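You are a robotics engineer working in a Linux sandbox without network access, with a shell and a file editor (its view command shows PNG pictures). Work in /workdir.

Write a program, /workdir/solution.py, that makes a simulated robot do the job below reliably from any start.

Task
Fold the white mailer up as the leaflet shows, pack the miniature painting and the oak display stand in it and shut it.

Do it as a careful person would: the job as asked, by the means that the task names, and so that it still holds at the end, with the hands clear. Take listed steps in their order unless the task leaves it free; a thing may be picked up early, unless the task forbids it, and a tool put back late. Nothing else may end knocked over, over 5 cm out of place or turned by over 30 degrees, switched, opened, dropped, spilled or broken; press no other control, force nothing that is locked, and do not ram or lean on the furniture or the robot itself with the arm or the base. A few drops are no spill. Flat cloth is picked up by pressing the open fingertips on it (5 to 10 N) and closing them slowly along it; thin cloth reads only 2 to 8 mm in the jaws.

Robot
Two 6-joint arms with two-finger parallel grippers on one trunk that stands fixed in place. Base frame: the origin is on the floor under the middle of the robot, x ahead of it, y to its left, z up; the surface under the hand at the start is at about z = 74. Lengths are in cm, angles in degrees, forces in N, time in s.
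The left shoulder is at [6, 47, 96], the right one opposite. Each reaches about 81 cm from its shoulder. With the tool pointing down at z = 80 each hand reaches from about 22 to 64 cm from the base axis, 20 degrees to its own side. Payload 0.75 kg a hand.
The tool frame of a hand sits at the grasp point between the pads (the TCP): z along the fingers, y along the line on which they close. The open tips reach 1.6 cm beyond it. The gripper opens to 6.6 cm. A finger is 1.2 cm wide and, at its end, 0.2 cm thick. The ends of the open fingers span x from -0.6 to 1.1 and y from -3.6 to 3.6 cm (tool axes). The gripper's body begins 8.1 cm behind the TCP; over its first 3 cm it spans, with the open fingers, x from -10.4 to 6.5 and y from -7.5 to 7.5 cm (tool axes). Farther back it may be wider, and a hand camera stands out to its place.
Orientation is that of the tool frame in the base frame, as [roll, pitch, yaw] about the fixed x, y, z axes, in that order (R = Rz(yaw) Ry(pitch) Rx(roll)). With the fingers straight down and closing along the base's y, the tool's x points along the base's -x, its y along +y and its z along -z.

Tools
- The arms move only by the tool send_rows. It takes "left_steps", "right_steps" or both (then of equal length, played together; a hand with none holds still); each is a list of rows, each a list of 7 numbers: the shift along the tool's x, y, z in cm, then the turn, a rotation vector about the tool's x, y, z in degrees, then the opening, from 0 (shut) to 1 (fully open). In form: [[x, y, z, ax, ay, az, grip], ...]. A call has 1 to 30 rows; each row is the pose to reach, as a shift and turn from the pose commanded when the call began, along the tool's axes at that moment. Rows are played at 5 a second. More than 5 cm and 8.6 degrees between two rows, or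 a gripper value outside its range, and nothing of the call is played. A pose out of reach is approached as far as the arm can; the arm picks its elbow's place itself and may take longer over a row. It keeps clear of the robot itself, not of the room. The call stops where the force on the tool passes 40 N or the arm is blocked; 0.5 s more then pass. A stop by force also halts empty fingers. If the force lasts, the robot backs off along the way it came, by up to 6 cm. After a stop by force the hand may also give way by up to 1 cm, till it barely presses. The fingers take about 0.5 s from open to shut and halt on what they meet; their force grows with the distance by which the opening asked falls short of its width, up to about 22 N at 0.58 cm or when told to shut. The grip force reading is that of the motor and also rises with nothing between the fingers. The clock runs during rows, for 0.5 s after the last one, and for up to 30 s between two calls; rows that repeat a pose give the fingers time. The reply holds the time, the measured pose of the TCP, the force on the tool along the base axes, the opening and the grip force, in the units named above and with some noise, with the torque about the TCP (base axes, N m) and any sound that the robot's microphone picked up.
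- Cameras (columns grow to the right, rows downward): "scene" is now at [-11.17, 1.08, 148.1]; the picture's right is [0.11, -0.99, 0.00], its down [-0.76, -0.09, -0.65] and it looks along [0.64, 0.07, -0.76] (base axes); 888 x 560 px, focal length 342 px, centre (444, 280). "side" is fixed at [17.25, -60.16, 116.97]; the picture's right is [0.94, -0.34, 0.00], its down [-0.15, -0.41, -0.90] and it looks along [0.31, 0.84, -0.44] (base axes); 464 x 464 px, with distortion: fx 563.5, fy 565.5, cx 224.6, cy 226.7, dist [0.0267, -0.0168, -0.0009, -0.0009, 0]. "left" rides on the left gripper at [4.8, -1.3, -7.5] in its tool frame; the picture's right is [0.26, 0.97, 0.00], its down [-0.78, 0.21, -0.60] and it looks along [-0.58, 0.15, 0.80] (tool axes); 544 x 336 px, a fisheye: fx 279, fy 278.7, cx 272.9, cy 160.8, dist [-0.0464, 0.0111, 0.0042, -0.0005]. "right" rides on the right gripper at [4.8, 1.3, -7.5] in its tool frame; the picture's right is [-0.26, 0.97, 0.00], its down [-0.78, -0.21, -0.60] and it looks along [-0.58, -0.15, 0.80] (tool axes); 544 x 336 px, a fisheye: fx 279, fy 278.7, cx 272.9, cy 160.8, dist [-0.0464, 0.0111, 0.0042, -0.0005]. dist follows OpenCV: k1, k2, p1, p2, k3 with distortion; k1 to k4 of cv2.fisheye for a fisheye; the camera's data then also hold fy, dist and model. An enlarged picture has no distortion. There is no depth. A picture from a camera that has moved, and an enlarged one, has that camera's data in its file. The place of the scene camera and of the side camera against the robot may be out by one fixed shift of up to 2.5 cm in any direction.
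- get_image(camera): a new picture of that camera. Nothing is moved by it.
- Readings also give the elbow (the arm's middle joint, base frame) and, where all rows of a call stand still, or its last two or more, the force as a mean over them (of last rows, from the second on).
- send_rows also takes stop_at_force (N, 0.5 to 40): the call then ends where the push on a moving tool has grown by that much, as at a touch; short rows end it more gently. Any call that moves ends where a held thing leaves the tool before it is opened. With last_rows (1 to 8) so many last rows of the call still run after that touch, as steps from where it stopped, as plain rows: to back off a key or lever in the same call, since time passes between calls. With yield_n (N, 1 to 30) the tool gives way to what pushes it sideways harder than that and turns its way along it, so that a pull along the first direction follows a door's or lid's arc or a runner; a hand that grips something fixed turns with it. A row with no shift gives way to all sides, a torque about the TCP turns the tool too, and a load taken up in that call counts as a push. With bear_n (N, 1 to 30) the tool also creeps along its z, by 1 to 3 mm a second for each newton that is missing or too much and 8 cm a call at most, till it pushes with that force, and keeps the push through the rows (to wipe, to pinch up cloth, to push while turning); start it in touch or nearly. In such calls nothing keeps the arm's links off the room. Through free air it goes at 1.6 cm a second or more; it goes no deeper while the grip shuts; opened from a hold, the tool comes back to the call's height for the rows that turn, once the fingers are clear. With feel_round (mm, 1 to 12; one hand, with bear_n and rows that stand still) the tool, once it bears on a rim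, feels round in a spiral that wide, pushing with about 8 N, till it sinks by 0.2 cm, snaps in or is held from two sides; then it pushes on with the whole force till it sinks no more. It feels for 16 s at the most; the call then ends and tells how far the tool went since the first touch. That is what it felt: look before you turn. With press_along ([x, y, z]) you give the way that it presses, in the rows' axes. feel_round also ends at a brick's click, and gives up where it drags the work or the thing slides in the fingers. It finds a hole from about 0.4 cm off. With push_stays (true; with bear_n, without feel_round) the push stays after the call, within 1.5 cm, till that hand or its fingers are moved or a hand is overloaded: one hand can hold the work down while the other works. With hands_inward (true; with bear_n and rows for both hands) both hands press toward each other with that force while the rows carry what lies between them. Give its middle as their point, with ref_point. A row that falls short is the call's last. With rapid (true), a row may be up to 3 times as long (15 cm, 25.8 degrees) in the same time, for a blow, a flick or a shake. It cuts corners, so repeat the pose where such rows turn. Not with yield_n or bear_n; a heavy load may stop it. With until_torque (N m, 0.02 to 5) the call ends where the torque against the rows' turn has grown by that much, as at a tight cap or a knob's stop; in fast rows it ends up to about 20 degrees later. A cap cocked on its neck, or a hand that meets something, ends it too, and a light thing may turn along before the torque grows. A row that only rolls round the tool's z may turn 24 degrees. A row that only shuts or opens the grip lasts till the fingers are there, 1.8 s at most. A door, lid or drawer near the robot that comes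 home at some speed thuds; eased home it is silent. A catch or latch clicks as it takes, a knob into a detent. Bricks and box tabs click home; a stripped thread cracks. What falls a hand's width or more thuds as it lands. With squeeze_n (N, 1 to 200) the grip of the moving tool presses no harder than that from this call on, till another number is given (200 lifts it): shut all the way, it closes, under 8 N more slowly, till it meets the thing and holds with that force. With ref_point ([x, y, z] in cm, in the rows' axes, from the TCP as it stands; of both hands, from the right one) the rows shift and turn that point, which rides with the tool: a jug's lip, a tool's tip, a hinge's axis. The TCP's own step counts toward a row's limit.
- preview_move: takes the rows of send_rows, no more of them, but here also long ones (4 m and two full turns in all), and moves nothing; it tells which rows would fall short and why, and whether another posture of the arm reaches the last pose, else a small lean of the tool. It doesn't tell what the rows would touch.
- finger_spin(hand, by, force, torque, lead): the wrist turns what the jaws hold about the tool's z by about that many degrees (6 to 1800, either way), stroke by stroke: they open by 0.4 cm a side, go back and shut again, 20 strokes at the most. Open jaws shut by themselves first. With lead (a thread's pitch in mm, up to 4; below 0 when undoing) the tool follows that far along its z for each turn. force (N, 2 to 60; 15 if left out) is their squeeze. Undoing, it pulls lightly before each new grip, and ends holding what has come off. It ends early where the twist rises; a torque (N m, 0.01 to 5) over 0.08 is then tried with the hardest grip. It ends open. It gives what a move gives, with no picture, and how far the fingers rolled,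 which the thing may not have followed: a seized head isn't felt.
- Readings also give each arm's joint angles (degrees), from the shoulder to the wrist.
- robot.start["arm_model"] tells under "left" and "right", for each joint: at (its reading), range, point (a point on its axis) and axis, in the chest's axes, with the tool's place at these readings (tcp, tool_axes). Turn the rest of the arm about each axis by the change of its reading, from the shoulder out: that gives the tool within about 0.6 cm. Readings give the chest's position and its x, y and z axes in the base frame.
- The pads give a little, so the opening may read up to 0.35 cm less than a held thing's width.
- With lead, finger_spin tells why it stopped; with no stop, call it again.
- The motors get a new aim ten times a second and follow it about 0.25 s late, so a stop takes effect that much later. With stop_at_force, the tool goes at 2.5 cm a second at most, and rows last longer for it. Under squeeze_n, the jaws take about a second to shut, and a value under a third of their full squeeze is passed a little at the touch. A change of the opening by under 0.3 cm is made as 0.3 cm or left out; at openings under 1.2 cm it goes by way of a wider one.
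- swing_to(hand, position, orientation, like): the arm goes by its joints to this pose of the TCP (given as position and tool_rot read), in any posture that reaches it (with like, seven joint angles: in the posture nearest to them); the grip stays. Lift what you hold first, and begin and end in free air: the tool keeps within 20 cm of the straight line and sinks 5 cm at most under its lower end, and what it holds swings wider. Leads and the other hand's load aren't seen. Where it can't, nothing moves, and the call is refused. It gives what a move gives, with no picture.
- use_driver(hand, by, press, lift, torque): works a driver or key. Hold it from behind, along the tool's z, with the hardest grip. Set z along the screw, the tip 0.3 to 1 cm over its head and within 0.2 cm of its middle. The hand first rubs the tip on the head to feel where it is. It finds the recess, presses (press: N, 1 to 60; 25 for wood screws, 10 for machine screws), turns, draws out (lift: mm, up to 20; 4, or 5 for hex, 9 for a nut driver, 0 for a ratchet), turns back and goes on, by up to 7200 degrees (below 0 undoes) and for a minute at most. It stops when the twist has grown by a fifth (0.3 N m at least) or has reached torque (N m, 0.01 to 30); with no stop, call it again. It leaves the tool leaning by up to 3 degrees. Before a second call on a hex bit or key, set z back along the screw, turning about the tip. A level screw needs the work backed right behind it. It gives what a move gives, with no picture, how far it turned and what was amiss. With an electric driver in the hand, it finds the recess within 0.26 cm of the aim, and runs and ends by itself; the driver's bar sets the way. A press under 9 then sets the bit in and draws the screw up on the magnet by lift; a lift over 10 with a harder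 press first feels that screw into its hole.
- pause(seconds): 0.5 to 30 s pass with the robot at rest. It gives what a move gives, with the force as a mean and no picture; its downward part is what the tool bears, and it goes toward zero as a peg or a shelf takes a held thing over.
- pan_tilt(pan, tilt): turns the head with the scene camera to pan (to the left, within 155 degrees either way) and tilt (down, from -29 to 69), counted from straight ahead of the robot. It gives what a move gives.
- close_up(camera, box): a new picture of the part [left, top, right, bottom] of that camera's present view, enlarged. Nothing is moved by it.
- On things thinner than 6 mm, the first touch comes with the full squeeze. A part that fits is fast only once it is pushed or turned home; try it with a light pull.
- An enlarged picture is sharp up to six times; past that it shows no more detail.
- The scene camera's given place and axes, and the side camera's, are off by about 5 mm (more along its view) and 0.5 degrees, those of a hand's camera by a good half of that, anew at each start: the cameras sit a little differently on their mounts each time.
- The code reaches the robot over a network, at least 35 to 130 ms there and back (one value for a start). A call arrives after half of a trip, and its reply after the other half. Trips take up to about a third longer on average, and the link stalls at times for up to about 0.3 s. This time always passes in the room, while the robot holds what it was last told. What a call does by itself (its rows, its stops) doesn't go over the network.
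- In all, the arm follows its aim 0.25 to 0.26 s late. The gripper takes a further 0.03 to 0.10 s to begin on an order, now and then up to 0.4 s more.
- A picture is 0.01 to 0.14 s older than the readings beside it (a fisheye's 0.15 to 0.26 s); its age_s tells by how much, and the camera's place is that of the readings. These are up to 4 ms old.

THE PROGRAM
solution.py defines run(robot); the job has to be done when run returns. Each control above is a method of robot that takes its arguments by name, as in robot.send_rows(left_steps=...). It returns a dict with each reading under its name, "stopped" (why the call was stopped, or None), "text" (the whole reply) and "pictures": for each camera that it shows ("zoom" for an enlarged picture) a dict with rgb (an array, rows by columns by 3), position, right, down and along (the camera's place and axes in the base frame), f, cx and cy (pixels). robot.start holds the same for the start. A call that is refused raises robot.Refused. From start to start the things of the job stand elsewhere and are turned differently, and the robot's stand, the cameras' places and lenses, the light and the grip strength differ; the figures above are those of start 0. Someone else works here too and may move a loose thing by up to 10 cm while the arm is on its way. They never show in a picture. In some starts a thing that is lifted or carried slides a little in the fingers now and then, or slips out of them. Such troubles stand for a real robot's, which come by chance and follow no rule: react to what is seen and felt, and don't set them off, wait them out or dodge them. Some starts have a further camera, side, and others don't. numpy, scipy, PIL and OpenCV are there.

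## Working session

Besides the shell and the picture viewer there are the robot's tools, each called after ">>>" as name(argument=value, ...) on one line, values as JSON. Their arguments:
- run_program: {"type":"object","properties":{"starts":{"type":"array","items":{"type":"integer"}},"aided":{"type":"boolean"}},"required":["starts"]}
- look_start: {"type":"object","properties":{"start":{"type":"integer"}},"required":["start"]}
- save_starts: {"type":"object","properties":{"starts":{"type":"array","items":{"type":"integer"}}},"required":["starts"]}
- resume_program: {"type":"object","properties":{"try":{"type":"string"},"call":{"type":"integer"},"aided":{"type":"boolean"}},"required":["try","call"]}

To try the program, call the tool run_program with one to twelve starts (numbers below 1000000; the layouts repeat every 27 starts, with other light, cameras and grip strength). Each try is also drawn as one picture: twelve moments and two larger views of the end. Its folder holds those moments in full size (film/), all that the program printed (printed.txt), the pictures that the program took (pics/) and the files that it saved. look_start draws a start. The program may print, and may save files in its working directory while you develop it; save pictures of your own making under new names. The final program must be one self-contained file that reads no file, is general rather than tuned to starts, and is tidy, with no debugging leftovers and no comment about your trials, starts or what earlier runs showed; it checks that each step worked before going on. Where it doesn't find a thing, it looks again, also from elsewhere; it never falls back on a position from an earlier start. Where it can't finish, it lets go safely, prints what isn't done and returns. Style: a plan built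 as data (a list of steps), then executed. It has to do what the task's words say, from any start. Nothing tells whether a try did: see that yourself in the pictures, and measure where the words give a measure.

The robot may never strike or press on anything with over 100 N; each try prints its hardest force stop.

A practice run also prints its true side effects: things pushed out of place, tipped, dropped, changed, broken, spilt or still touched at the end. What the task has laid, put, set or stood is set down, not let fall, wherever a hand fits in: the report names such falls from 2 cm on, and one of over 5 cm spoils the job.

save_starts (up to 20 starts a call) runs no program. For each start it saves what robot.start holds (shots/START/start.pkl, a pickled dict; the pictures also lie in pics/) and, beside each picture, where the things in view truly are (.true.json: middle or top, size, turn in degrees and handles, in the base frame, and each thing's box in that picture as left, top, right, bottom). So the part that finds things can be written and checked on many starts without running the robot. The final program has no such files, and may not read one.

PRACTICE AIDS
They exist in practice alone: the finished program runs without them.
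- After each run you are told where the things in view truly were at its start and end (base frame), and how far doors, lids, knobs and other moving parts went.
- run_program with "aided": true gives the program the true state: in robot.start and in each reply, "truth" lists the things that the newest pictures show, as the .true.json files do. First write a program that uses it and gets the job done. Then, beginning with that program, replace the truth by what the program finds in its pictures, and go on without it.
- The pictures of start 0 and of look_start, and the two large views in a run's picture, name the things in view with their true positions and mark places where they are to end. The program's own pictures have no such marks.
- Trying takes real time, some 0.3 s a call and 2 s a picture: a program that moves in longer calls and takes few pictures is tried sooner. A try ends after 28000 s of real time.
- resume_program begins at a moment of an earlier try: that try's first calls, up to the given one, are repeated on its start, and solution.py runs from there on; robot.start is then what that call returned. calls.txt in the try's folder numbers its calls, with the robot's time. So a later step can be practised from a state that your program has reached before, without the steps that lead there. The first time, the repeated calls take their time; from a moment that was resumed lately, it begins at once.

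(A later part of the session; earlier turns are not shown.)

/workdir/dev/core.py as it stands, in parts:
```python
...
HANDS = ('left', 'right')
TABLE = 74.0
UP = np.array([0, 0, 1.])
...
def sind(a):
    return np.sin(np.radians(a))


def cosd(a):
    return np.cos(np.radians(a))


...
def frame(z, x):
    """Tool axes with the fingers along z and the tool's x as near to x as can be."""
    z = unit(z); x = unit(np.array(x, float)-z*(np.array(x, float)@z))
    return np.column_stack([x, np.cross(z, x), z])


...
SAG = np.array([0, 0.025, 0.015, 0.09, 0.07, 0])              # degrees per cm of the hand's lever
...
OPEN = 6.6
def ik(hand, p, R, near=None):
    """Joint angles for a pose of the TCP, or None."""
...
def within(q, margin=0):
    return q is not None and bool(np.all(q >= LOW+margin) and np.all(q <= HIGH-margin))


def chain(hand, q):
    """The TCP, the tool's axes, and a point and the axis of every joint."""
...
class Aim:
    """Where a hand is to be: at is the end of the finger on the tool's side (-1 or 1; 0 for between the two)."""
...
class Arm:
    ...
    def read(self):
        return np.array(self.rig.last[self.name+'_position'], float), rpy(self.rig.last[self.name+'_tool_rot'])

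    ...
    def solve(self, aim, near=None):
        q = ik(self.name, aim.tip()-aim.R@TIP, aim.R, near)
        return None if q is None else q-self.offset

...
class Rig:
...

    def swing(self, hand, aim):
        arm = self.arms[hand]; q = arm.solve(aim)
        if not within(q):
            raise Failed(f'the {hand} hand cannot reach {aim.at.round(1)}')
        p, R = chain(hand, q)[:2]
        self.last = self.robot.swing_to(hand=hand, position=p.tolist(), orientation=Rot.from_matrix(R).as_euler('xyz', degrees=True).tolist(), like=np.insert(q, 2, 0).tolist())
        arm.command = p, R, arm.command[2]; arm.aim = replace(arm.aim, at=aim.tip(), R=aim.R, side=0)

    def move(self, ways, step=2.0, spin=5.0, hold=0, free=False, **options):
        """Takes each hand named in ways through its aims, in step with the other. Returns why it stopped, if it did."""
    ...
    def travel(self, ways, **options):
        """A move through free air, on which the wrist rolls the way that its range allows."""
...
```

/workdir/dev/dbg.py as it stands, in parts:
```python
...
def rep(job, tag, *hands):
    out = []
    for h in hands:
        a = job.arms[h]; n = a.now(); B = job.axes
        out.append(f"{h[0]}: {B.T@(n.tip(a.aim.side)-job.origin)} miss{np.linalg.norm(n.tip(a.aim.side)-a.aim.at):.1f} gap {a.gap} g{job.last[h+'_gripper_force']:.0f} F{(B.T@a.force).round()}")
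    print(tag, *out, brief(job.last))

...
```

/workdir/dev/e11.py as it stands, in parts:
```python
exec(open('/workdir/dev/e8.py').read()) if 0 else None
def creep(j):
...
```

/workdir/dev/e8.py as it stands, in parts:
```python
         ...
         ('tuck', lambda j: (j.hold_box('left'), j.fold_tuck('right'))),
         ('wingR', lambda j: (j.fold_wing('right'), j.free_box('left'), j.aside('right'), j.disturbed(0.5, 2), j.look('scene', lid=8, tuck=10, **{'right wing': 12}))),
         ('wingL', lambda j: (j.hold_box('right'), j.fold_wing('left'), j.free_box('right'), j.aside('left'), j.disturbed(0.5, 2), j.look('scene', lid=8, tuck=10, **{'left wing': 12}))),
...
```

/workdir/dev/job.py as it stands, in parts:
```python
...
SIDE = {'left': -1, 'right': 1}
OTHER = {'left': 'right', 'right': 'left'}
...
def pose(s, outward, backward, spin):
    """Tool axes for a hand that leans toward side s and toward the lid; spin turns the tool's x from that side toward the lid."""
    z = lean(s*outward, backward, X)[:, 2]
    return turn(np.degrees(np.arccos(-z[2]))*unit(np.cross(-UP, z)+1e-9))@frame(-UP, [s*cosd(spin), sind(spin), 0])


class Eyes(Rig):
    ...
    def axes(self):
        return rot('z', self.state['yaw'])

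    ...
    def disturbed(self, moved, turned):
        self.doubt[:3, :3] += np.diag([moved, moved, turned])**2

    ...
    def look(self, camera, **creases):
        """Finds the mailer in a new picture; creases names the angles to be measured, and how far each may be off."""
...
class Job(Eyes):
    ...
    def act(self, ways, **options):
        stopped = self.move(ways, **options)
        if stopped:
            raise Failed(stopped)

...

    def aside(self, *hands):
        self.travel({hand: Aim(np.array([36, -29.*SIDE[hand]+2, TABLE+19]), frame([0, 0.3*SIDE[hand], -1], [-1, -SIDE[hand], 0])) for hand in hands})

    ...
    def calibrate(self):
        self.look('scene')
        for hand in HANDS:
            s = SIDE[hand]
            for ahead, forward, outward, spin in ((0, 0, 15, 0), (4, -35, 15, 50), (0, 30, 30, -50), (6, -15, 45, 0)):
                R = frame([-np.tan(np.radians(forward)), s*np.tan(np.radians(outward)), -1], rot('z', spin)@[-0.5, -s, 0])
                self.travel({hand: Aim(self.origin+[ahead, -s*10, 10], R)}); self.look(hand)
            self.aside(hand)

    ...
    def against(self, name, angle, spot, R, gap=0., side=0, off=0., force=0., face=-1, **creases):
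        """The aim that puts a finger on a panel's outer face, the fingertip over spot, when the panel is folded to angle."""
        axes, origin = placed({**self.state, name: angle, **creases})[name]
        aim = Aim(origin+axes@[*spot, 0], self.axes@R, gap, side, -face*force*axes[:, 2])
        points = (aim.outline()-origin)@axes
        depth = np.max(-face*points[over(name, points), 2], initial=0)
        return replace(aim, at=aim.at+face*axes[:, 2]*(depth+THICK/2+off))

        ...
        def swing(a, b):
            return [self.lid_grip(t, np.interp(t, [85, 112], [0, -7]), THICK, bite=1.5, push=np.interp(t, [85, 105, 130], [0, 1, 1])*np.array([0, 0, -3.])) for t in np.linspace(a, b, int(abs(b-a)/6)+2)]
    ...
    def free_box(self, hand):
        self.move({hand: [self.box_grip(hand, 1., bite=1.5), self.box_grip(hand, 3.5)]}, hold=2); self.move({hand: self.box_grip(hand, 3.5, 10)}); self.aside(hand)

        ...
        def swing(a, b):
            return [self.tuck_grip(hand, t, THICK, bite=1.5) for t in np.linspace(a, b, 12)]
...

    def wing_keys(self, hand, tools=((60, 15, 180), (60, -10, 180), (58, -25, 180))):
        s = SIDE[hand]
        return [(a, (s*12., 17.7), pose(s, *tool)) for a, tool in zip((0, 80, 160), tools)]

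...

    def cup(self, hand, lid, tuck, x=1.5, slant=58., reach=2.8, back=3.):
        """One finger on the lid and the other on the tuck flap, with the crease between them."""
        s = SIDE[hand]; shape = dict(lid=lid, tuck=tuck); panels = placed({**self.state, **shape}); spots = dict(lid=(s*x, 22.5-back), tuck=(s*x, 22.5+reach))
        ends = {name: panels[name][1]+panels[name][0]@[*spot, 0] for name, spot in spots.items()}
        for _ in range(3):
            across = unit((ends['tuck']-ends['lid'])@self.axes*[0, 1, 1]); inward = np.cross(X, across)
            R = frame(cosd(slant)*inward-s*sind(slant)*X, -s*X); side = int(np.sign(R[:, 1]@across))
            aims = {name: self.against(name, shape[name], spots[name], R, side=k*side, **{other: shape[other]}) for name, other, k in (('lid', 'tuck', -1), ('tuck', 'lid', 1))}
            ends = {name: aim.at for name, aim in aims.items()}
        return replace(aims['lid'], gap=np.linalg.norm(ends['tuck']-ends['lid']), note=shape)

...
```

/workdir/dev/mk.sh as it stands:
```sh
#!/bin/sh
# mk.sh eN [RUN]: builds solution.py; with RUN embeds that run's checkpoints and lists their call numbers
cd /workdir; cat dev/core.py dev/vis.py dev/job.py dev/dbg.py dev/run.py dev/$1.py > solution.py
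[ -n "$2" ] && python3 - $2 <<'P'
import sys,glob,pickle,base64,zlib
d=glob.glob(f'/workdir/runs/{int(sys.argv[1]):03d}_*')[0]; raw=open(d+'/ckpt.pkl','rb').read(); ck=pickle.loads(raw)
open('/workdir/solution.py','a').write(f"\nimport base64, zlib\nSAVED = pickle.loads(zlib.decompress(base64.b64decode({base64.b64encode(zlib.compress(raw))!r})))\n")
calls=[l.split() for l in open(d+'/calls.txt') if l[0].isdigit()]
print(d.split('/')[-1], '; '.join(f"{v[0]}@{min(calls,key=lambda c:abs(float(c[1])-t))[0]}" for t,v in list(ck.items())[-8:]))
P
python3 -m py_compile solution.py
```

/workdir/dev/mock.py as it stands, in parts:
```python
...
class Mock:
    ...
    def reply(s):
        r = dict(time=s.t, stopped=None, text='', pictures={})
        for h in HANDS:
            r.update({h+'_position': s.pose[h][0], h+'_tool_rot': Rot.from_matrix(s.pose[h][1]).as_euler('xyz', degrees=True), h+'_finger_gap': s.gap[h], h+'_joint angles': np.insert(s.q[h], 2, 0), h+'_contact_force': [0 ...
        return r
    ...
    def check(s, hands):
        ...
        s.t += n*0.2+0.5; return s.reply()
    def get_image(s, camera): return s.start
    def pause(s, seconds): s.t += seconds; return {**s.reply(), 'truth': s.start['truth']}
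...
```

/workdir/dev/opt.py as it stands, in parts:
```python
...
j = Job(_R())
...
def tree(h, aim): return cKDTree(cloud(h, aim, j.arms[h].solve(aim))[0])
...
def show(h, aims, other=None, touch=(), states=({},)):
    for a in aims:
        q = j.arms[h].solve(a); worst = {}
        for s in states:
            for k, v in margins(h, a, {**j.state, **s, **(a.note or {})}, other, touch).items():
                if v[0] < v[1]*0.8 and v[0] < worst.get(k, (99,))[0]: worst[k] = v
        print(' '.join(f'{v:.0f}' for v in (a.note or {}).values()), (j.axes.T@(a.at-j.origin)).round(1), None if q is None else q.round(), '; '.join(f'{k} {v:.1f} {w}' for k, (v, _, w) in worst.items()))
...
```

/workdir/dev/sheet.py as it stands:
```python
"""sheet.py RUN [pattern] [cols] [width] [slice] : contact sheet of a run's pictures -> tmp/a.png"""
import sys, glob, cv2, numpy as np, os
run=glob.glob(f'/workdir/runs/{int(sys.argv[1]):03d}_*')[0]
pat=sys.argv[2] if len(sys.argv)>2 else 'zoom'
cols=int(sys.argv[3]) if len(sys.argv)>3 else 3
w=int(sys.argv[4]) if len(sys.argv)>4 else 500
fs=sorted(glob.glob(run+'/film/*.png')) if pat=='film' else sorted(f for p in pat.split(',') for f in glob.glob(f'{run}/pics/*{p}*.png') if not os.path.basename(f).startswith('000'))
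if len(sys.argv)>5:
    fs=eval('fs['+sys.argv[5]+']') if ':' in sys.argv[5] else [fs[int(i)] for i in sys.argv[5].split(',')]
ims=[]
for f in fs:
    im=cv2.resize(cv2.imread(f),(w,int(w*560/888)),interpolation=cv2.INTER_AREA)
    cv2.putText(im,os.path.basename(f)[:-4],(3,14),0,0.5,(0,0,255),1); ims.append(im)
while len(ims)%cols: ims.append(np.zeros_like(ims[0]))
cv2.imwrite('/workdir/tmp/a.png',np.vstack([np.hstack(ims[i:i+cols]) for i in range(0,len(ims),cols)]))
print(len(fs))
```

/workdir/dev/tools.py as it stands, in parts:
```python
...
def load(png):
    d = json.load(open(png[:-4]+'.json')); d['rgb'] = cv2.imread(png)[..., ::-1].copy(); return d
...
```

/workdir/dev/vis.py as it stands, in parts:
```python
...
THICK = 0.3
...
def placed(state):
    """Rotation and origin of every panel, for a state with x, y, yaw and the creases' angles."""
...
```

```bash
cd /workdir; cut -c1-250 runs/053_start4/printed.txt | head -24; python3 dev/sheet.py 53 film 4 444
```

```text
resumed after out 738.3 738.3
== packL
taken l: [-37.46   2.65   0.59] miss0.2 gap 4.93 g13 F[-1. -1.  4.] box 36.4,4.5,-84 LbE=90 LfE=90 Lin=100 LlidW=14 Lout=90 Ltop=79 RfE=90 Rin=100 Rout=90 Rtop=80
over l: [-2.66  0.66  7.42] miss0.2 gap 4.93 g12 F[-12.  -7.   3.] box 36.5,4.5,-85 LbE=90 LfE=90 Lin=100 LlidW=14 Lout=90 Ltop=79 Rin=100 Rtop=80 b=89 f=90
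set l: [-2.73  0.67  0.9 ] miss0.3 gap 4.93 g12 F[-13.  -6.   8.] box 36.5,4.5,-85 LbE=90 LfE=90 Lin=100 Lout=90 Ltop=79 RbE=90 RfE=90 Rin=100 Rout=90 b=89 f=90
look scene [-0.09  0.02  0.    0.01 -0.    0.47] [ 36.75   4.91 -84.76] lid=-1~0 132/223
in box [-3.17  0.48  1.1 ] -89.0 0
   box 36.5,4.5,-85 LbE=90 LfE=90 Lin=100 LlidW=14 Lout=90 Ltop=79 Rout=90 Rtop=80
== packR
taken r: [32.78  8.42  0.58] miss0.4 gap 4.19 g12 F[ 1. -0. -3.] box 36.5,4.5,-85 LbE=90 LfE=90 Lin=100 LlidW=14 Lout=90 Ltop=79 RbE=90 RfE=90 Rin=100 Rout=90 Rtop=80
over r: [3.16 1.04 7.66] miss0.3 gap 4.14 g13 F[ 20. -14.   2.] box 36.6,5.0,-83 Lin=100 Ltop=79 RbE=90 RfE=90 Rin=100 Rout=90 Rtop=80 b=89 f=90
set r: [2.92 1.01 1.04] miss0.4 gap 4.14 g12 F[-2.  1.  6.] box 36.6,5.0,-83 LbE=90 LfE=90 Lin=100 Lout=90 RbE=90 RfE=90 Rin=100 Rout=90 Rtop=80 b=89 f=90
look scene [-0.09 -0.4   0.    0.01 -0.   -2.16] [ 36.86   5.39 -82.6 ] lid=-1~0 123/220
in box [3.05 1.04 1.  ] 89.0 0
   box 36.6,5.0,-83 LbE=90 LfE=90 Lin=100 LlidW=14 Lout=90 Ltop=79 Rout=90 Rtop=80
== tuck
holds l: [-9.04 -2.25  3.65] miss0.2 gap 0.87 g20 F[-10.  -4.  12.] box 36.5,5.4,-83 LbE=90 LfE=90 Lin=100 LlidW=14 Lout=90 Ltop=80 RfE=90 Rin=100 Rtop=80 b=89 f=90
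in r: [ 5.73  5.69 19.95] miss0.2 gap 3.96 g0 F[ 10. -17.   5.] box 36.5,5.4,-83 LbE=90 LfE=90 Lin=100 LlidW=14 Lout=90 Ltop=80 Rtop=80 b=89 f=90
pinch r: [ 5.48  5.7  20.03] miss0.2 gap 0.21 g26 F[-6. 10. -2.] box 36.5,5.4,-83 LbE=90 LfE=90 Lin=100 LlidW=14 Lout=90 Ltop=80 Rtop=80 b=89 f=90
half r: [ 5.37  3.01 19.02] miss0.4 gap 0.21 g26 F[-2.  2.  6.] box 36.7,5.5,-82 LbE=90 LfE=90 Lin=100 LlidW=14 Lout=90 Ltop=80 Rtop=80 b=89 f=90 lid=4 tuck=46
over r: [ 5.36  2.3  16.43] miss0.6 gap 0.2 g26 F[  7. -11.   9.] box 36.8,5.5,-82 LbE=90 LfE=90 Lin=100 LlidW=14 Lout=90 Ltop=80 Rtop=80 b=90 f=90 lid=5 tuck=98
back r: [ 5.32  3.05 18.94] miss0.4 gap 0.2 g26 F[ 1. -3. -3.] box 36.8,5.5,-82 LbE=90 LfE=90 Lin=100 LlidW=14 Lout=90 Ltop=80 Rtop=80 b=90 f=90 lid=3 tuck=48
out r: [12.32  2.25 19.77] miss0.2 gap 3.0 g0 F[-7. 13. -9.] box 36.8,5.5,-82 LbE=90 LfE=90 Lin=100 LlidW=14 Lout=90 Ltop=80 Rtop=80 b=90 f=90 lid=1 tuck=48
   box 36.8,5.5,-82 LbE=90 LfE=90 Lin=100 LlidW=14 Lout=90 Ltop=80 Rtop=80 b=90 f=90 lid=1 tuck=48
12
```

View /workdir/tmp/a.png

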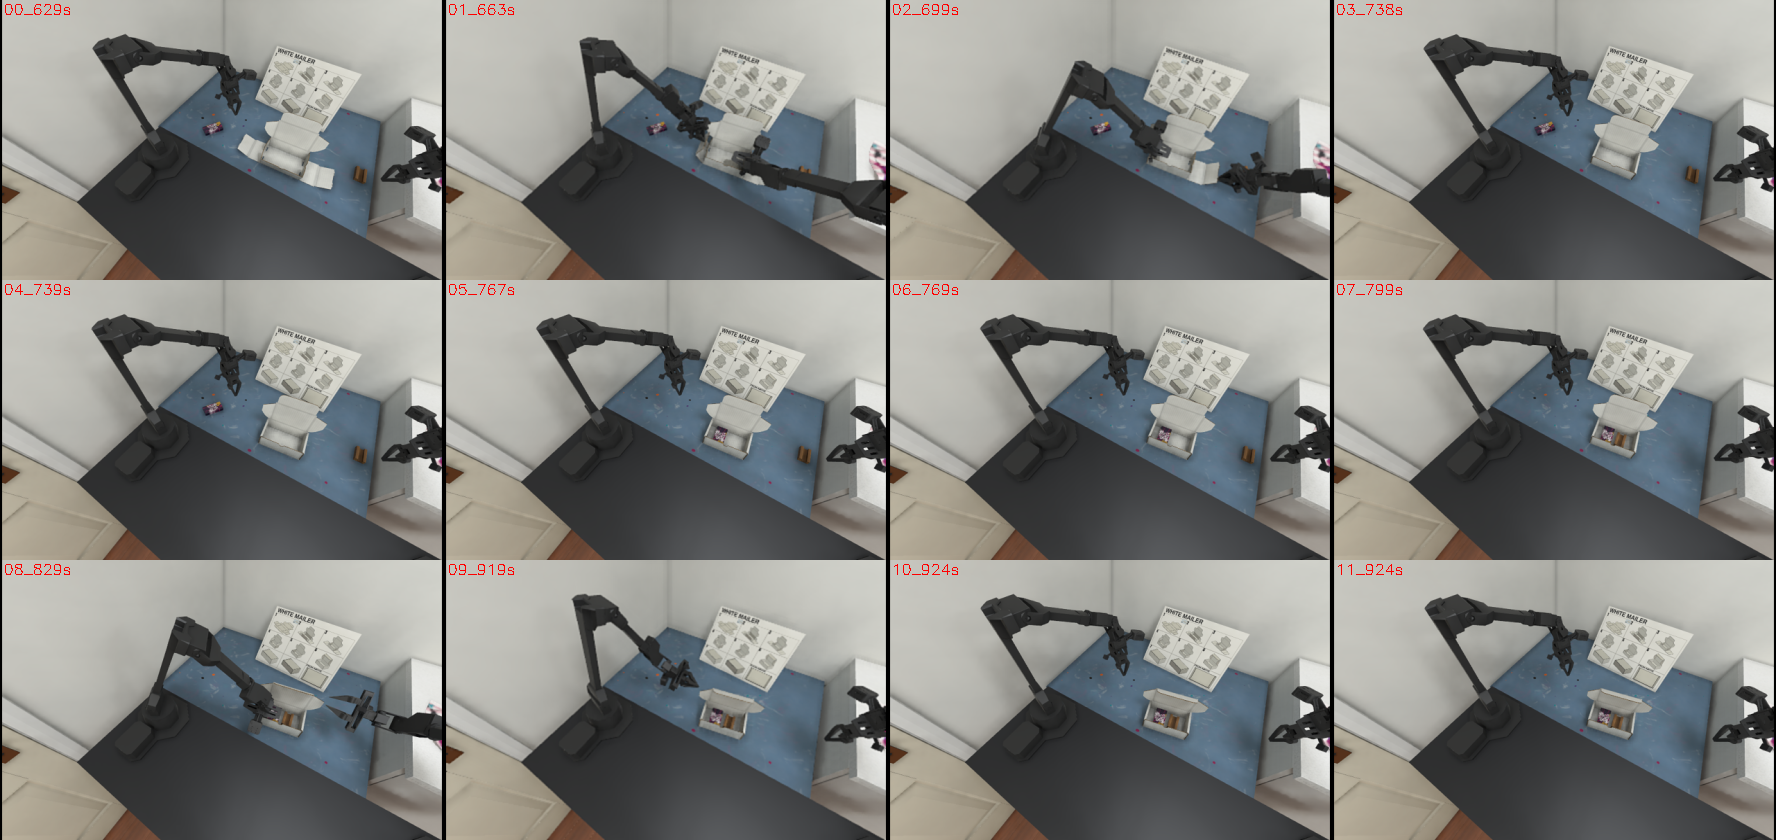

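```bash
cd /workdir
python3 - <<'E'
s=open('dev/job.py').read()
a=s.index("    def wing_keys("); b=s.index("    def cup(")
s=s[:a]+'''    def wing_grip(self, hand, angle, gap, out=0., **more):
        s = SIDE[hand]; name = f'{hand} wing'; axes, origin = placed({**self.state, name: angle})[name]; R = axes@frame([-s*cosd(28), -sind(28), 0], Y)
        return Aim(origin+axes@[s*10.9, 17.9, 0]-out*R[:, 2], R, gap, note={name: angle}, **more)

    def bend_wings(self, angle=80):
        def both(angles, gap, out=0., **more):
            return {hand: [self.wing_grip(hand, a, gap, out, **more) for a in angles] for hand in HANDS}
        self.travel(both([6], 4., 6)); self.move(both([6], 4.), free=True); rep(self, 'in', *HANDS)
        self.act(both([6], THICK, bite=1.5), squeeze_n=22, hold=3); rep(self, 'pinch', *HANDS)
        self.act(both(np.linspace(6, angle, 12), THICK, bite=1.5)); rep(self, 'over', *HANDS); rest = 0.47*angle
        self.act(both(np.linspace(angle, rest, 6), THICK, bite=1.5)); self.move(both([rest], 3.), hold=1); self.move(both([rest], 3., 6)); rep(self, 'out', *HANDS)
        self.state.update({f'{hand} wing': rest for hand in HANDS})

    def wing_squeeze(self, hand, angle, off=0.):
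        """One fingertip on the wing's outer face, the other behind the lid."""
        s = SIDE[hand]; name = f'{hand} wing'; R = pose(s, 62, np.interp(angle, [40, 90], [22, 0]), 180); side = -int(np.sign(R[1, 1]))
        aim = self.against(name, angle, (s*12.1, 17.6), R, side=side, off=off); axes, origin = placed(self.state)['lid']
        return replace(aim, gap=float(np.clip((aim.at-origin)@axes[:, 2]+THICK/2+np.interp(angle, [100, 135], [0.8, 0]), 0, OPEN)), note={name: angle})

    def fold_wings(self, angle=160, wait=12):
        start = min(self.state[f'{hand} wing'] for hand in HANDS)
        def both(a, b, off=0.):
            return {hand: [self.wing_squeeze(hand, t, off) for t in np.linspace(a, b, int(abs(b-a)/7)+2)] for hand in HANDS}
        self.travel(both(start, start, 5)); self.move(both(start, start, 1), free=True); rep(self, 'near', *HANDS)
        for a, b in ((start, 90), (90, 130), (130, angle)):
            self.act(both(a, b), step=1., squeeze_n=22); rep(self, f'to {b}', *HANDS)
        self.last = self.robot.pause(seconds=wait); rest = 0.73*(angle-25)
        self.act(both(angle, rest-10), step=1.); self.move(both(rest-10, rest-10, 5)); rep(self, 'out', *HANDS)
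        self.state.update({f'{hand} wing': rest for hand in HANDS})

'''+s[b:]
open('dev/job.py','w').write(s)
s=open('dev/e8.py').read()
a=s.index("         ('wingR'"); b=s.index("         ('shut'")
s=s[:a]+'''         ('bend', lambda j: (j.free_box('left'), j.aside('right'), j.disturbed(0.5, 2), j.look('scene', lid=6, tuck=10, **WINGS), j.bend_wings())),
         ('wings', lambda j: (j.fold_wings(), j.aside(*HANDS), j.disturbed(0.7, 3), j.look('scene', lid=6, tuck=10, **WINGS))),
'''+s[b:]+"WINGS = {'left wing': 10, 'right wing': 10}\n"
open('dev/e8.py','w').write(s)
E
sh dev/mk.sh e8 53; python3 dev/mock.py 4 tuck
cat > tmp/t10.py <<'E'
exec(open('/workdir/dev/opt.py').read())
j.state=dict(x=36.5,y=5.,yaw=-85,front=90,back=90,tuck=50,**{f'{h} {k}':90 for h in HANDS for k in ('front ear','back ear','outer','top','inner')})
for h in HANDS:
    o=OTHER[h]
    for a in (6,30,55,80): show(h,[j.wing_grip(h,a,.3)],tree(o,j.wing_grip(o,a,.3)),touch=(f'{h} wing',))
    for a in (35,60,90,130,160): show(h,[j.wing_squeeze(h,a)],tree(o,j.wing_squeeze(o,a)),touch=(f'{h} wing',)); print(round(j.wing_squeeze(h,a).gap,1),end=' ')
E
python3 tmp/t10.py
```

```text
053_start4 letgo@262; upR@272; rollR@283; out@292; packL@310; packR@329; tuck@343; wingR@357
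in box [-23.62 -18.02   0.8 ] 91.0 0
in box [16.97 21.72  0.7 ] 96.0 0
tuck t=698: l left_front_ear fcard -0.1 finger@-9,-2,4; l left_outer fcard -0.0 finger@-9,-2,4; l left_top fcard -0.1 finger@-9,-2,4; l left_inner fcard -0.0 finger@-9,-2,4; r tuck fcard 0.0 finger@6,3,18
FAILED bend the left hand cannot reach [40.1 14.1 86.4] ['<lambda>:1036', 'bend_wings:861', 'act:548', 'move:191', 'rows:74']
bend t=716: l left_wing fcard -0.1 finger@-11,5,12; r right_wing fcard 0.0 finger@11,5,12
6 [-10.9   5.4  12.4] [ 21.  23. 124. 100.  50.  37.] 
30 [-10.5   4.3  12.4] [ 34.  16. 137. 149.  38.  15.] 
55 [-9.7  3.4 12.4] [  54.   17.  137. -145.   39.  -17.] 
80 [-8.7  3.  12.4] [ 67.  24. 122. -96.  51. -39.] 
35 [-11.6   3.7  12.1] [ 17.  30. 112.  79.  63.  55.] 
2.9 60 [-10.5   2.5  12.1] [ 19.  27. 117.  86.  58.  49.] 
4.1 90 [-8.6  1.7 12.1] [ 23.  25. 120.  96.  51.  40.] 
4.9 130 [-5.9  2.4 12.1] [ 27.  27. 117.  98.  49.  41.] lid/f 0.1 finger
3.5 160 [-4.6  4.1 12.1] [ 28.  28. 114.  97.  48.  44.] lid/f -0.0 finger
1.7 6 [10.9  5.4 12.4] [ 32.  34. 101.  91.  48.  53.] 
30 [10.5  4.3 12.4] [ 42.  27. 116. 136.  30.  28.] 
55 [ 9.7  3.4 12.4] [  56.   26.  118. -148.   28.  -21.] 
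80 [ 8.7  3.  12.4] [ 68.  32. 104. -95.  45. -51.] 
35 [11.6  3.7 12.1] [28. 42. 87. 74. 65. 70.] 
2.9 60 [10.5  2.5 12.1] [30. 39. 92. 79. 59. 64.] 
4.1 90 [ 8.6  1.7 12.1] [34. 37. 97. 86. 51. 55.] 
4.9 130 [ 5.9  2.4 12.1] [37. 38. 93. 86. 49. 58.] lid/f 0.1 finger
3.5 160 [ 4.6  4.1 12.1] [37. 40. 89. 85. 48. 61.] lid/f -0.0 finger
1.7 
```

```bash
cd /workdir; python3 - <<'E'
s=open('dev/core.py').read()
s=s.replace('''    def swing(self, hand, aim):
        arm = self.arms[hand]; q = arm.solve(aim)
        if not within(q):''','''    def swing(self, hand, aim, flipped=False):
        """Goes to an aim joint by joint; flipped bends the wrist the other way."""
        arm = self.arms[hand]; q = arm.solve(aim)
        if flipped and q is not None:
            q = arm.solve(aim, (q*[1, 1, 1, 1, -1, 1]+[180, 180, 180, 0, 180, 0]) % 360-180)
        if not within(q):''')
open('dev/core.py','w').write(s)
s=open('dev/job.py').read()
s=s.replace("R = axes@frame([-s*cosd(28), -sind(28), 0], Y)","R = axes@frame([-s*cosd(24), -sind(24), 0], -Y)")
s=s.replace("        self.travel(both([6], 4., 6)); self.move(both([6], 4.), free=True); rep(self, 'in', *HANDS)","""        for hand in HANDS:
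            self.swing(hand, self.wing_grip(hand, 6, 4., 14), flipped=True); rep(self, 'swung', hand)
        self.move(both([6], 4., 5), free=True); self.move(both([6], 4.), free=True); rep(self, 'in', *HANDS)""")
s=s.replace("R = pose(s, 62, np.interp(angle, [40, 90], [22, 0]), 180)","R = pose(s, 62, np.interp(angle, [40, 90], [22, 0]), 0)")
s=s.replace("        self.travel(both(start, start, 5)); self.move(both(start, start, 1), free=True)","        self.move(both(start, start, 5), step=3., spin=7.5, free=True); self.move(both(start, start, 1), free=True)")
s=s.replace("""self.move(both(rest-10, rest-10, 5)); rep(self, 'out', *HANDS)
""","""self.move(both(rest-10, rest-10, 14), step=3.); rep(self, 'out', *HANDS)
        for hand in HANDS:
            self.swing(hand, self.away(hand))
""")
s=s.replace("""        self.travel({hand: Aim(np.array([36, -29.*SIDE[hand]+2, TABLE+19]), frame([0, 0.3*SIDE[hand], -1], [-1, -SIDE[hand], 0])) for hand in hands})""","""        self.travel({hand: self.away(hand) for hand in hands})""")
s=s.replace("    def aside(self, *hands):","""    def away(self, hand):
        return Aim(np.array([36, -29.*SIDE[hand]+2, TABLE+19]), frame([0, 0.3*SIDE[hand], -1], [-1, -SIDE[hand], 0]))

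    def aside(self, *hands):""")
open('dev/job.py','w').write(s)
s=open('dev/mock.py').read()
s=s.replace("    def get_image(s, camera)","""    def swing_to(s, hand, position, orientation, like):
        q0, q1 = s.q[hand], np.delete(np.array(like), 2)
        for f in np.linspace(0.1, 1, 10):
            s.q[hand] = q0+f*(q1-q0); s.pose[hand] = chain(hand, s.q[hand])[:2]
            if s.on: s.check([hand])
        s.t += 3; return s.reply()
    def get_image(s, camera)""")
open('dev/mock.py','w').write(s)
E
sh dev/mk.sh e8 53; python3 dev/mock.py 4 bend
```

```text
053_start4 letgo@262; upR@272; rollR@283; out@292; packL@310; packR@329; tuck@343; wingR@357
in box [-23.62 -18.02   0.8 ] 91.0 0
in box [16.97 21.72  0.7 ] 96.0 0
bend t=729: l q4 3.7 @-34,19,21; l left_wing fcard -0.1 finger@-11,5,12; r q4 0.1 @34,18,20; r right_wing fcard -0.1 finger@10,4,12
wings t=762: l q4 2.6 @-33,20,18; r q4 0.3 @33,19,17
shut t=804: l left_wing card 0.1 rail@-1,-6,6
```

```bash
cd /workdir; sh dev/mk.sh e8 52
```

```text
052_start4 square@227; brace@237; upL@247; rollL@257; letgo@262; upR@272; rollR@283; out@292
```

>>> resume_program(try="052_start4", call=292, aided=true)

```text
start 4: the program ran to its end; ended at 903 s after 84 calls; force stops 0; side effects: none; picture: runs/054_start4/film.png
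truly, at the start (base frame, cm): white mailer middle [36.2, 12.9, 74.1], turned -126.0 degrees; miniature painting middle [35.5, 42.6, 74.9], turned -35.0 degrees; white mailer inside top [36.5, 12.7, 74.3], turned -126.0 degrees; oak display stand middle [43.8, -13.6, 74.8], turned -30.0 degrees; white mailer right wall top middle [27.1, 0.2, 74.1], turned to 0.0 degrees (shut 90.0, open 0.0); white mailer right outer wall middle [29.0, 2.9, 74.1], turned to -0.0 degrees (shut 90.0, open 0.0); white mailer right inner wall middle [25.2, -2.4, 74.1], turned to 0.0 degrees (shut 90.0, open 0.0); white mailer right back ear middle [36.4, -1.4, 74.1], turned to 0.0 degrees (shut 90.0, open 0.0); white mailer right front ear middle [22.6, 8.5, 74.1], turned to -0.0 degrees (shut 90.0, open 0.0); white mailer right lid wing middle [44.1, -5.5, 74.1], turned to 0.0 degrees (shut 90.0, open 0.0); white mailer back wall middle [43.2, 7.9, 74.1], turned to -0.0 degrees (shut 90.0, open 0.0); white mailer front wall middle [29.2, 17.9, 74.1], turned to 0.0 degrees (shut 90.0, open 0.0); white mailer lid middle [50.1, 3.0, 74.1], turned to -0.0 degrees (shut 90.0, open 0.0); white mailer left front ear middle [36.0, 27.2, 74.1], turned to -0.0 degrees (shut 90.0, open 0.0); white mailer left inner wall middle [47.2, 28.2, 74.1], turned to 0.0 degrees (shut 90.0, open 0.0); white mailer left wall top middle [45.3, 25.6, 74.1], turned to 0.0 degrees (shut 90.0, open 0.0)
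truly, at the end (base frame, cm): white mailer middle [31.4, 4.8, 74.1], turned -87.0 degrees; miniature painting middle [31.7, 7.6, 75.2], turned -177.0 degrees; white mailer inside top [31.8, 4.8, 74.3], turned -87.0 degrees; oak display stand middle [33.0, 1.5, 75.1], turned 2.0 degrees; white mailer left lid wing middle [34.8, 14.8, 85.6], turned to 40.5 degrees (shut 90.0, open 0.0); white mailer left wall top middle [31.0, 13.8, 80.1], turned to 79.3 degrees (shut 90.0, open 0.0); white mailer right lid wing middle [35.9, -5.0, 85.6], turned to 36.9 degrees (shut 90.0, open 0.0); white mailer left outer wall middle [31.0, 14.1, 77.1], turned to 89.6 degrees (shut 90.0, open 0.0); white mailer left inner wall middle [31.0, 13.4, 77.3], turned to 99.9 degrees (shut 90.0, open 0.0); white mailer left front ear middle [27.8, 13.6, 77.0], turned to 89.5 degrees (shut 90.0, open 0.0); white mailer tuck flap middle [34.4, 4.9, 92.6], turned to 49.4 degrees (shut 90.0, open 0.0); white mailer right wall top middle [31.8, -4.2, 80.1], turned to 79.6 degrees (shut 90.0, open 0.0); white mailer lid middle [36.7, 5.0, 85.5], turned to 1.6 degrees (shut 90.0, open 0.0); white mailer right outer wall middle [31.8, -4.6, 77.1], turned to 89.6 degrees (shut 90.0, open 0.0); paint rag middle [53.6, -49.8, 92.3], its own corners [[53.4, -51.4, 91.4], [46.8, -59.9, 91.1], [40.6, -44.0, 91.6], [64.3, -41.1, 91.3]], 49% lying open; white mailer right inner wall middle [31.8, -3.9, 77.3], turned to 99.6 degrees (shut 90.0, open 0.0)
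truly, parts that move: white mailer right wall top turns from 90 (shut) to 0 (open) degrees: 0 at the start, 0 to 79.6 on the way, 79.6 at the end; white mailer right outer wall turns from 90 (shut) to 0 (open) degrees: -0 at the start, -0 to 89.6 on the way, 89.6 at the end; white mailer right inner wall turns from 90 (shut) to 0 (open) degrees: 0 at the start, 0 to 99.7 on the way, 99.6 at the end; white mailer right back ear turns from 90 (shut) to 0 (open) degrees: 0 at the start, 0 to 0 on the way, 0 at the end; white mailer right front ear turns from 90 (shut) to 0 (open) degrees: -0 at the start, -0 to -0 on the way, -0 at the end; white mailer right lid wing turns from 90 (shut) to 0 (open) degrees: 0 at the start, 0 to 75.9 on the way, 36.9 at the end; white mailer back wall turns from 90 (shut) to 0 (open) degrees: -0 at the start, -0 to 91 on the way, 91 at the end; white mailer front wall turns from 90 (shut) to 0 (open) degrees: 0 at the start, 0 to 90.2 on the way, 90.2 at the end
ap 6.38 g0 F[  1. -15.   2.] box 36.6,5.7,-81 LfE=90 Lin=100 LlidW=14 Lout=90 Ltop=79 Rin=100 Rout=90 Rtop=80 b=90 lid=1 tuck=49
in l: [-11.03   5.15  12.  ] miss0.4 gap 3.98 g0 F[-6. -7.  6.] r: [10.94  4.66 11.57] miss1.0 gap 4.0 g0 F[  7. -13.   5.] box 36.6,5.7,-81 LfE=90 Lin=100 LlidW=14 Lout=90 Ltop=79 Rin=100 Rout=90 Rtop=80 b=90 lid=1 tuck=49
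pinch l: [-10.76   5.34  12.1 ] miss0.3 gap 0.2 g26 F[-3. -5. -1.] r: [10.89  5.05 11.68] miss0.8 gap 0.2 g26 F[-0. -0.  0.] box 36.5,5.9,-84 LfE=90 Lin=100 LlidW=10 Lout=90 Ltop=79 Rin=100 RlidW=2 Rout=90 Rtop=80 b=90 tuck=49
over l: [-8.62  2.94 12.45] miss0.1 gap 0.2 g26 F[-10.  -1.   5.] r: [ 8.55  2.93 12.02] miss0.4 gap 0.2 g26 F[13. -7.  5.] box 37.0,6.3,-84 tilt2 LfE=90 Lin=100 LlidW=82 Lout=90 Ltop=79 Rin=100 RlidW=76 Rout=90 Rtop=80 b=90 tuck=49
out l: [-14.79   0.56  14.35] miss0.4 gap 3.0 g0 F[  6.   5. -12.] r: [14.53 -0.12 14.09] miss0.9 gap 3.0 g0 F[ -8.  11. -10.] box 36.6,6.3,-85 LfE=90 Lin=100 LlidW=41 Lout=90 Ltop=79 Rin=100 RlidW=33 Rout=90 Rtop=80 f=90 lid=1 tuck=49
   box 36.6,6.3,-85 LfE=90 Lin=100 LlidW=41 Lout=90 Ltop=79 Rin=100 RlidW=33 Rout=90 Rtop=80 f=90 lid=1 tuck=49
== wings
near l: [-12.02   4.22  11.86] miss0.2 gap 2.3 g0 F[ 1.  4. -2.] r: [11.99  3.73 10.81] miss1.4 gap 2.32 g0 F[-6. 18. -5.] box 36.6,6.3,-85 LfE=90 Lin=100 LlidW=41 Lout=90 Ltop=79 Rin=100 RlidW=33 Rout=90 Rtop=80 b=90 lid=1 tuck=49
to 90 l: [-8.86  1.61 11.06] miss1.0 gap 4.76 g0 F[ 4. 11. -9.] r: [ 8.83  1.21 10.54] miss1.6 gap 4.7 g0 F[-5. 18. -9.] box 32.8,5.4,-85 LfE=90 Lin=100 LlidW=46 Lout=90 Ltop=79 Rin=100 RlidW=37 Rout=90 Rtop=80 b=91 lid=2 tuck=49
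to 130 l: [-5.99  2.48 11.8 ] miss0.3 gap 3.46 g0 F[-7. -9.  5.] r: [ 5.91  2.14 11.53] miss0.6 gap 3.5 g0 F[ 10. -15.   4.] box 32.1,5.1,-86 LfE=90 Lin=100 LlidW=40 Lout=90 Ltop=79 Rin=100 RlidW=37 Rout=90 Rtop=80 b=91 lid=2 tuck=49
to 160 l: [-4.55  4.17 11.94] miss0.2 gap 1.75 g0 F[-9. -8.  5.] r: [ 4.49  3.7  11.58] miss0.6 gap 1.72 g0 F[ 10. -17.   6.] box 32.0,5.1,-86 LfE=90 Lin=100 LlidW=40 Lout=90 Ltop=79 Rin=100 RlidW=37 Rout=90 Rtop=80 b=91 lid=2 tuck=49
out l: [-22.34   1.95  11.37] miss0.8 gap 4.62 g0 F[ 3.  9. -8.] r: [22.38  1.56 10.94] miss1.2 gap 4.56 g0 F[-1.  6. -5.] box 31.4,4.8,-87 LfE=90 Lin=100 LlidW=40 Lout=90 Ltop=79 Rin=100 RlidW=37 Rout=90 Rtop=80 b=91 lid=2 tuck=49
look scene [ 0.07  0.11 -0.   -0.    0.    0.5 ] [ 36.61   5.4  -81.29] lid=-0~3 tuck=50~7 left wing=97~2 right wing=99~1 15/189
FAILED the mailer is not where it was
```

```bash
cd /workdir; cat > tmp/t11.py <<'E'
import pickle,sys
exec(open('/workdir/dev/core.py').read())
np.set_printoptions(precision=1,suppress=True,linewidth=200)
T=pickle.load(open('/workdir/runs/054_start4/trace.pkl','rb'))
ck=pickle.load(open('/workdir/runs/054_start4/ckpt.pkl','rb'))
for t,(n,a,b) in list(ck.items())[-4:]:
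    print(n,t); d=pickle.loads(b)
    for h in d: print(h,d[h]['trail'],d[h]['offset'])
for h in HANDS:
  prev=None
  for cmd,r in T[-22:]:
    q=np.delete(np.array(r[h+'_joint angles']),2); qc=ik(h,*cmd[h][:2],q)
    _,R,pts,ax=chain(h,q); sag=SAG*np.sum(np.cross(pts[3]+9*R[:,2]-R[:,0]-pts,-UP)*ax,1)
    print(h[0],r['time'],q.round(),'err',q-qc-sag,'moved',None if prev is None else np.sign(q-prev)*(abs(q-prev)>0.3)); prev=q
E
python3 tmp/t11.py
```

```text
packL 767.5
left [[-0.1 -1.7 -0.4 -0.3 -0.4 -0.3]
 [ 0.1  0.1  0.5 -0.1  0.1  0.6]] [-0.7  0.1 -0.4  1.4  0.1 -2.5]
right [[-0.  -2.  -0.9  0.6  0.2 -0.6]
 [-0.   0.3  0.2  0.   0.7 -0.2]] [ 0.5  0.2 -0.4 -1.2 -0.3 -2.6]
packR 798.9
left [[-0.1 -1.7 -0.4 -0.3 -0.4 -0.3]
 [ 0.1  0.1  0.5 -0.1  0.1  0.6]] [-0.7  0.1 -0.4  1.4  0.1 -2.5]
right [[-0.1 -2.1 -0.7  0.7  0.2 -0.9]
 [-0.2  0.2 -0.2  0.3  0.3 -0.2]] [ 0.5  0.2 -0.4 -1.2 -0.3 -2.6]
tuck 828.6
left [[-0.1 -1.5 -0.5 -0.3 -0.4 -0.1]
 [ 0.1  0.1  0.3 -0.4  0.5  0.7]] [-0.7  0.1 -0.4  1.4  0.1 -2.5]
right [[-0.1 -2.1 -0.7  0.8  0.2 -0.6]
 [-0.2  0.2  0.1  0.3  0.6 -0.2]] [ 0.5  0.2 -0.4 -1.2 -0.3 -2.6]
bend 864.9
left [[-0.1 -1.1 -0.5 -0.  -0.6 -0.2]
 [ 0.1  0.1  0.5 -0.4  0.5  0.3]] [-0.7  0.1 -0.4  1.4  0.1 -2.5]
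right [[-0.3 -1.7 -0.9  0.4 -0.2 -0.6]
 [-0.2  0.1  0.5  0.5  0.7 -0.2]] [ 0.5  0.2 -0.4 -1.2 -0.3 -2.6]
l 822.5 [ 61.  27. 111. -32.  39. -85.] err [-0.3 -1.  -0.1 -1.2  0.1  0.9] moved None
l 825.6 [ 61.  27. 111. -32.  39. -85.] err [-0.3 -1.   0.  -1.2  0.1  0.6] moved [ 0.  0.  0.  0.  0. -0.]
l 827.4 [ 61.  27. 111. -32.  39. -85.] err [-0.3 -1.   0.  -1.2  0.1  0.6] moved [0. 0. 0. 0. 0. 0.]
l 831.3 [ 61.  27. 111. -32.  39. -86.] err [-0.1 -0.5 -0.2 -1.   0.4  0.5] moved [ 0. -0. -0. -0.  0. -1.]
l 832.7 [ 61.  19. 109. -27.  48. -93.] err [-0.1  0.6  0.3 -0.8 -0.2  0.3] moved [ 0. -1. -1.  1.  1. -1.]
l 837.4 [ 19.  -3. 118.  17.  61. -32.] err [-0.1  0.1 -0.7 -0.2 -0.4 -0.4] moved [-1. -1.  1.  1.  1.  1.]
l 841.3 [ 19.  -3. 118.  17.  61. -31.] err [-0.2  0.  -0.6 -0.1 -0.2 -0.2] moved [-0. -0.  0.  0.  0.  0.]
l 850.0 [ 13.  16. 135. -80. -56.  33.] err [-0.  -0.8  0.5  0.2 -0.6 -0.1] moved [-1.  1.  1. -1. -1.  1.]
l 851.3 [ 20.  22. 130. -72. -53.  31.] err [-0.2 -0.7  0.6  0.1 -0.8  0. ] moved [ 1.  1. -1.  1.  1. -1.]
l 852.9 [ 21.  22. 130. -71. -52.  31.] err [ 0.1  0.8  0.3  0.4 -0.5 -0.2] moved [ 1.  0. -1.  1.  1.  1.]
l 858.2 [ 69.  26. 123.  82. -59. -32.] err [-0.  -0.6  0.3 -0.5 -0.3  0.5] moved [ 1.  1. -1.  1. -1. -1.]
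l 861.2 [ 43.  17. 143.  -2. -45.   2.] err [ 0.2  0.8 -0.4  0.7 -1.  -0.6] moved [-1. -1.  1. -1.  1.  1.]
l 862.3 [ 42.  16. 142.  -2. -45.   2.] err [ 0.1  0.7  0.2  0.3 -0.8 -0.2] moved [-0. -0. -1. -1.  0.  1.]
l 863.7 [ 42.   5. 154.  -2. -44.   2.] err [ 0.4  0.7 -0.7  0.8 -0.3 -0.7] moved [-0. -1.  1.  0.  1. -0.]
l 868.4 [  11.   27.  115. -104.  -65.   57.] err [ 0.1 -0.7  0.4  0.4  0.   0. ] moved [-1.  1. -1. -1. -1.  1.]
l 870.1 [  16.   27.  117. -100.  -62.   56.] err [ 0.   0.  -0.2 -0.  -0.2 -0. ] moved [ 1.  0.  1.  1.  1. -1.]
l 872.7 [ 24.  23. 125. -81. -50.  40.] err [-0.4  1.5 -0.4  0.2 -0.7 -0.4] moved [ 1. -1.  1.  1.  1. -1.]
l 874.8 [ 28.  24. 121. -79. -47.  42.] err [-0.3 -0.7  0.3 -0.  -0.4 -0.3] moved [ 1.  1. -1.  1.  1.  1.]
l 876.6 [ 29.  26. 118. -79. -46.  44.] err [-0.2 -0.6  0.3  0.2 -0.7 -0.4] moved [ 1.  1. -1.  0.  1.  1.]
l 892.4 [ 24.  23. 125. -81. -50.  41.] err [ 0.1  0.8 -0.4  0.   0.1 -0. ] moved [-1. -1.  1. -1. -1. -1.]
l 894.2 [ -0.  19. 135. -98. -62.  34.] err [ 0.5  1.3 -0.4  0.8 -0.1 -0.6] moved [-1. -1.  1. -1. -1. -1.]
l 902.2 [ 19.  -2. 118.  17.  60. -31.] err [ 0.1  0.8 -0.4 -0.1 -0.1  0.4] moved [ 1. -1. -1.  1.  1. -1.]
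r 822.5 [ 37.  43. 101. 125.  71. -71.] err [ 0.1 -2.1 -0.   0.2  0.5  1.6] moved None
r 825.6 [ 36.  36.  99. 115.  61.  -9.] err [ 0.3  0.3  0.1  1.   0.8 -0.5] moved [-1. -1. -1. -1. -1.  1.]
r 827.4 [ 28.  31. 109. 110.  68. -11.] err [-0.1  0.4 -0.9  0.5  0.7  0.8] moved [-1. -1.  1. -1.  1. -1.]
r 831.3 [ 28.  31. 109. 110.  68. -11.] err [-0.1  0.3 -0.7  0.4  0.8  0.7] moved [ 0. -0.  0. -0.  0. -0.]
r 832.7 [ 28.  31. 109. 110.  68. -11.] err [-0.1  0.2 -0.6  0.4  0.8  0.7] moved [ 0. -0.  0.  0.  0.  0.]
r 837.4 [ 28.  31. 109. 110.  68. -11.] err [-0.2  0.1 -0.5  0.4  0.8  0.7] moved [-0. -0.  0.  0.  0.  0.]
r 841.3 [ 24.  -0. 114.  20.  60. -25.] err [-0.6  0.1 -1.3  1.4  0.9 -0.5] moved [-1. -1.  1. -1. -1. -1.]
r 850.0 [ 25.  34. 101. -93. -58.  55.] err [-0.4 -1.1  0.8  0.2 -0.7 -0.1] moved [ 1.  1. -1. -1. -1.  1.]
r 851.3 [ 31.  39.  95. -89. -54.  55.] err [-0.3 -1.2  0.7  0.1 -0.5 -0.4] moved [ 1.  1. -1.  1.  1.  1.]
r 852.9 [ 31.  39.  95. -89. -53.  55.] err [-0.2  1.   0.2 -0.3 -0.4  0.1] moved [ 0.  0. -1. -0.  1.  0.]
r 858.2 [ 66.  35. 104.  74. -45. -42.] err [-0.3 -1.   0.4 -0.7  0.4  0.1] moved [ 1. -1.  1.  1.  1. -1.]
r 861.2 [ 44.  30. 115. -29. -33.  21.] err [-0.  -0.5  0.4  0.  -0.3 -0.5] moved [-1. -1.  1. -1.  1.  1.]
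r 862.3 [ 44.  30. 115. -28. -33.  21.] err [-0.1  1.3 -0.1  0.5 -0.5 -0.1] moved [ 0.  0. -0.  1.  1.  0.]
r 863.7 [ 41.  19. 128. -31. -36.  21.] err [ 0.1  0.9 -0.3  0.2 -0.5 -0.4] moved [-1. -1.  1. -1. -1.  1.]
r 868.4 [  25.   48.   73. -111.  -73.   79.] err [ 0.1 -0.8  0.1  0.5  0.1 -0. ] moved [-1.  1. -1. -1. -1.  1.]
r 870.1 [  28.   48.   76. -109.  -70.   78.] err [ 0.   0.9 -0.6  0.2 -0.4  0.1] moved [ 1. -0.  1.  1.  1. -1.]
r 872.7 [ 34.  41.  89. -99. -54.  64.] err [-0.4  1.7 -0.9 -0.4 -0.6  0.7] moved [ 1. -1.  1.  1.  1. -1.]
r 874.8 [ 36.  42.  85. -99. -52.  67.] err [-0.2 -1.   0.3  0.1 -0.3 -0.2] moved [ 1.  1. -1.  1.  1.  1.]
r 876.6 [  38.   44.   81. -100.  -52.   69.] err [-0.1 -1.1  0.4  0.5  0.  -0.5] moved [ 1.  1. -1. -1.  1.  1.]
r 892.4 [ 34.  41.  89. -99. -55.  64.] err [ 0.1  1.6 -0.5  0.5  0.1 -0.3] moved [-1. -1.  1.  1. -1. -1.]
r 894.2 [  17.   36.   99. -106.  -66.   55.] err [ 0.1  1.  -0.7  0.2 -0.2  0.3] moved [-1. -1.  1. -1. -1. -1.]
r 902.2 [ 24.   1. 115.  18.  60. -24.] err [-0.1  1.2 -0.8  0.1  0.2  0. ] moved [ 1. -1.  1.  1.  1. -1.]
```

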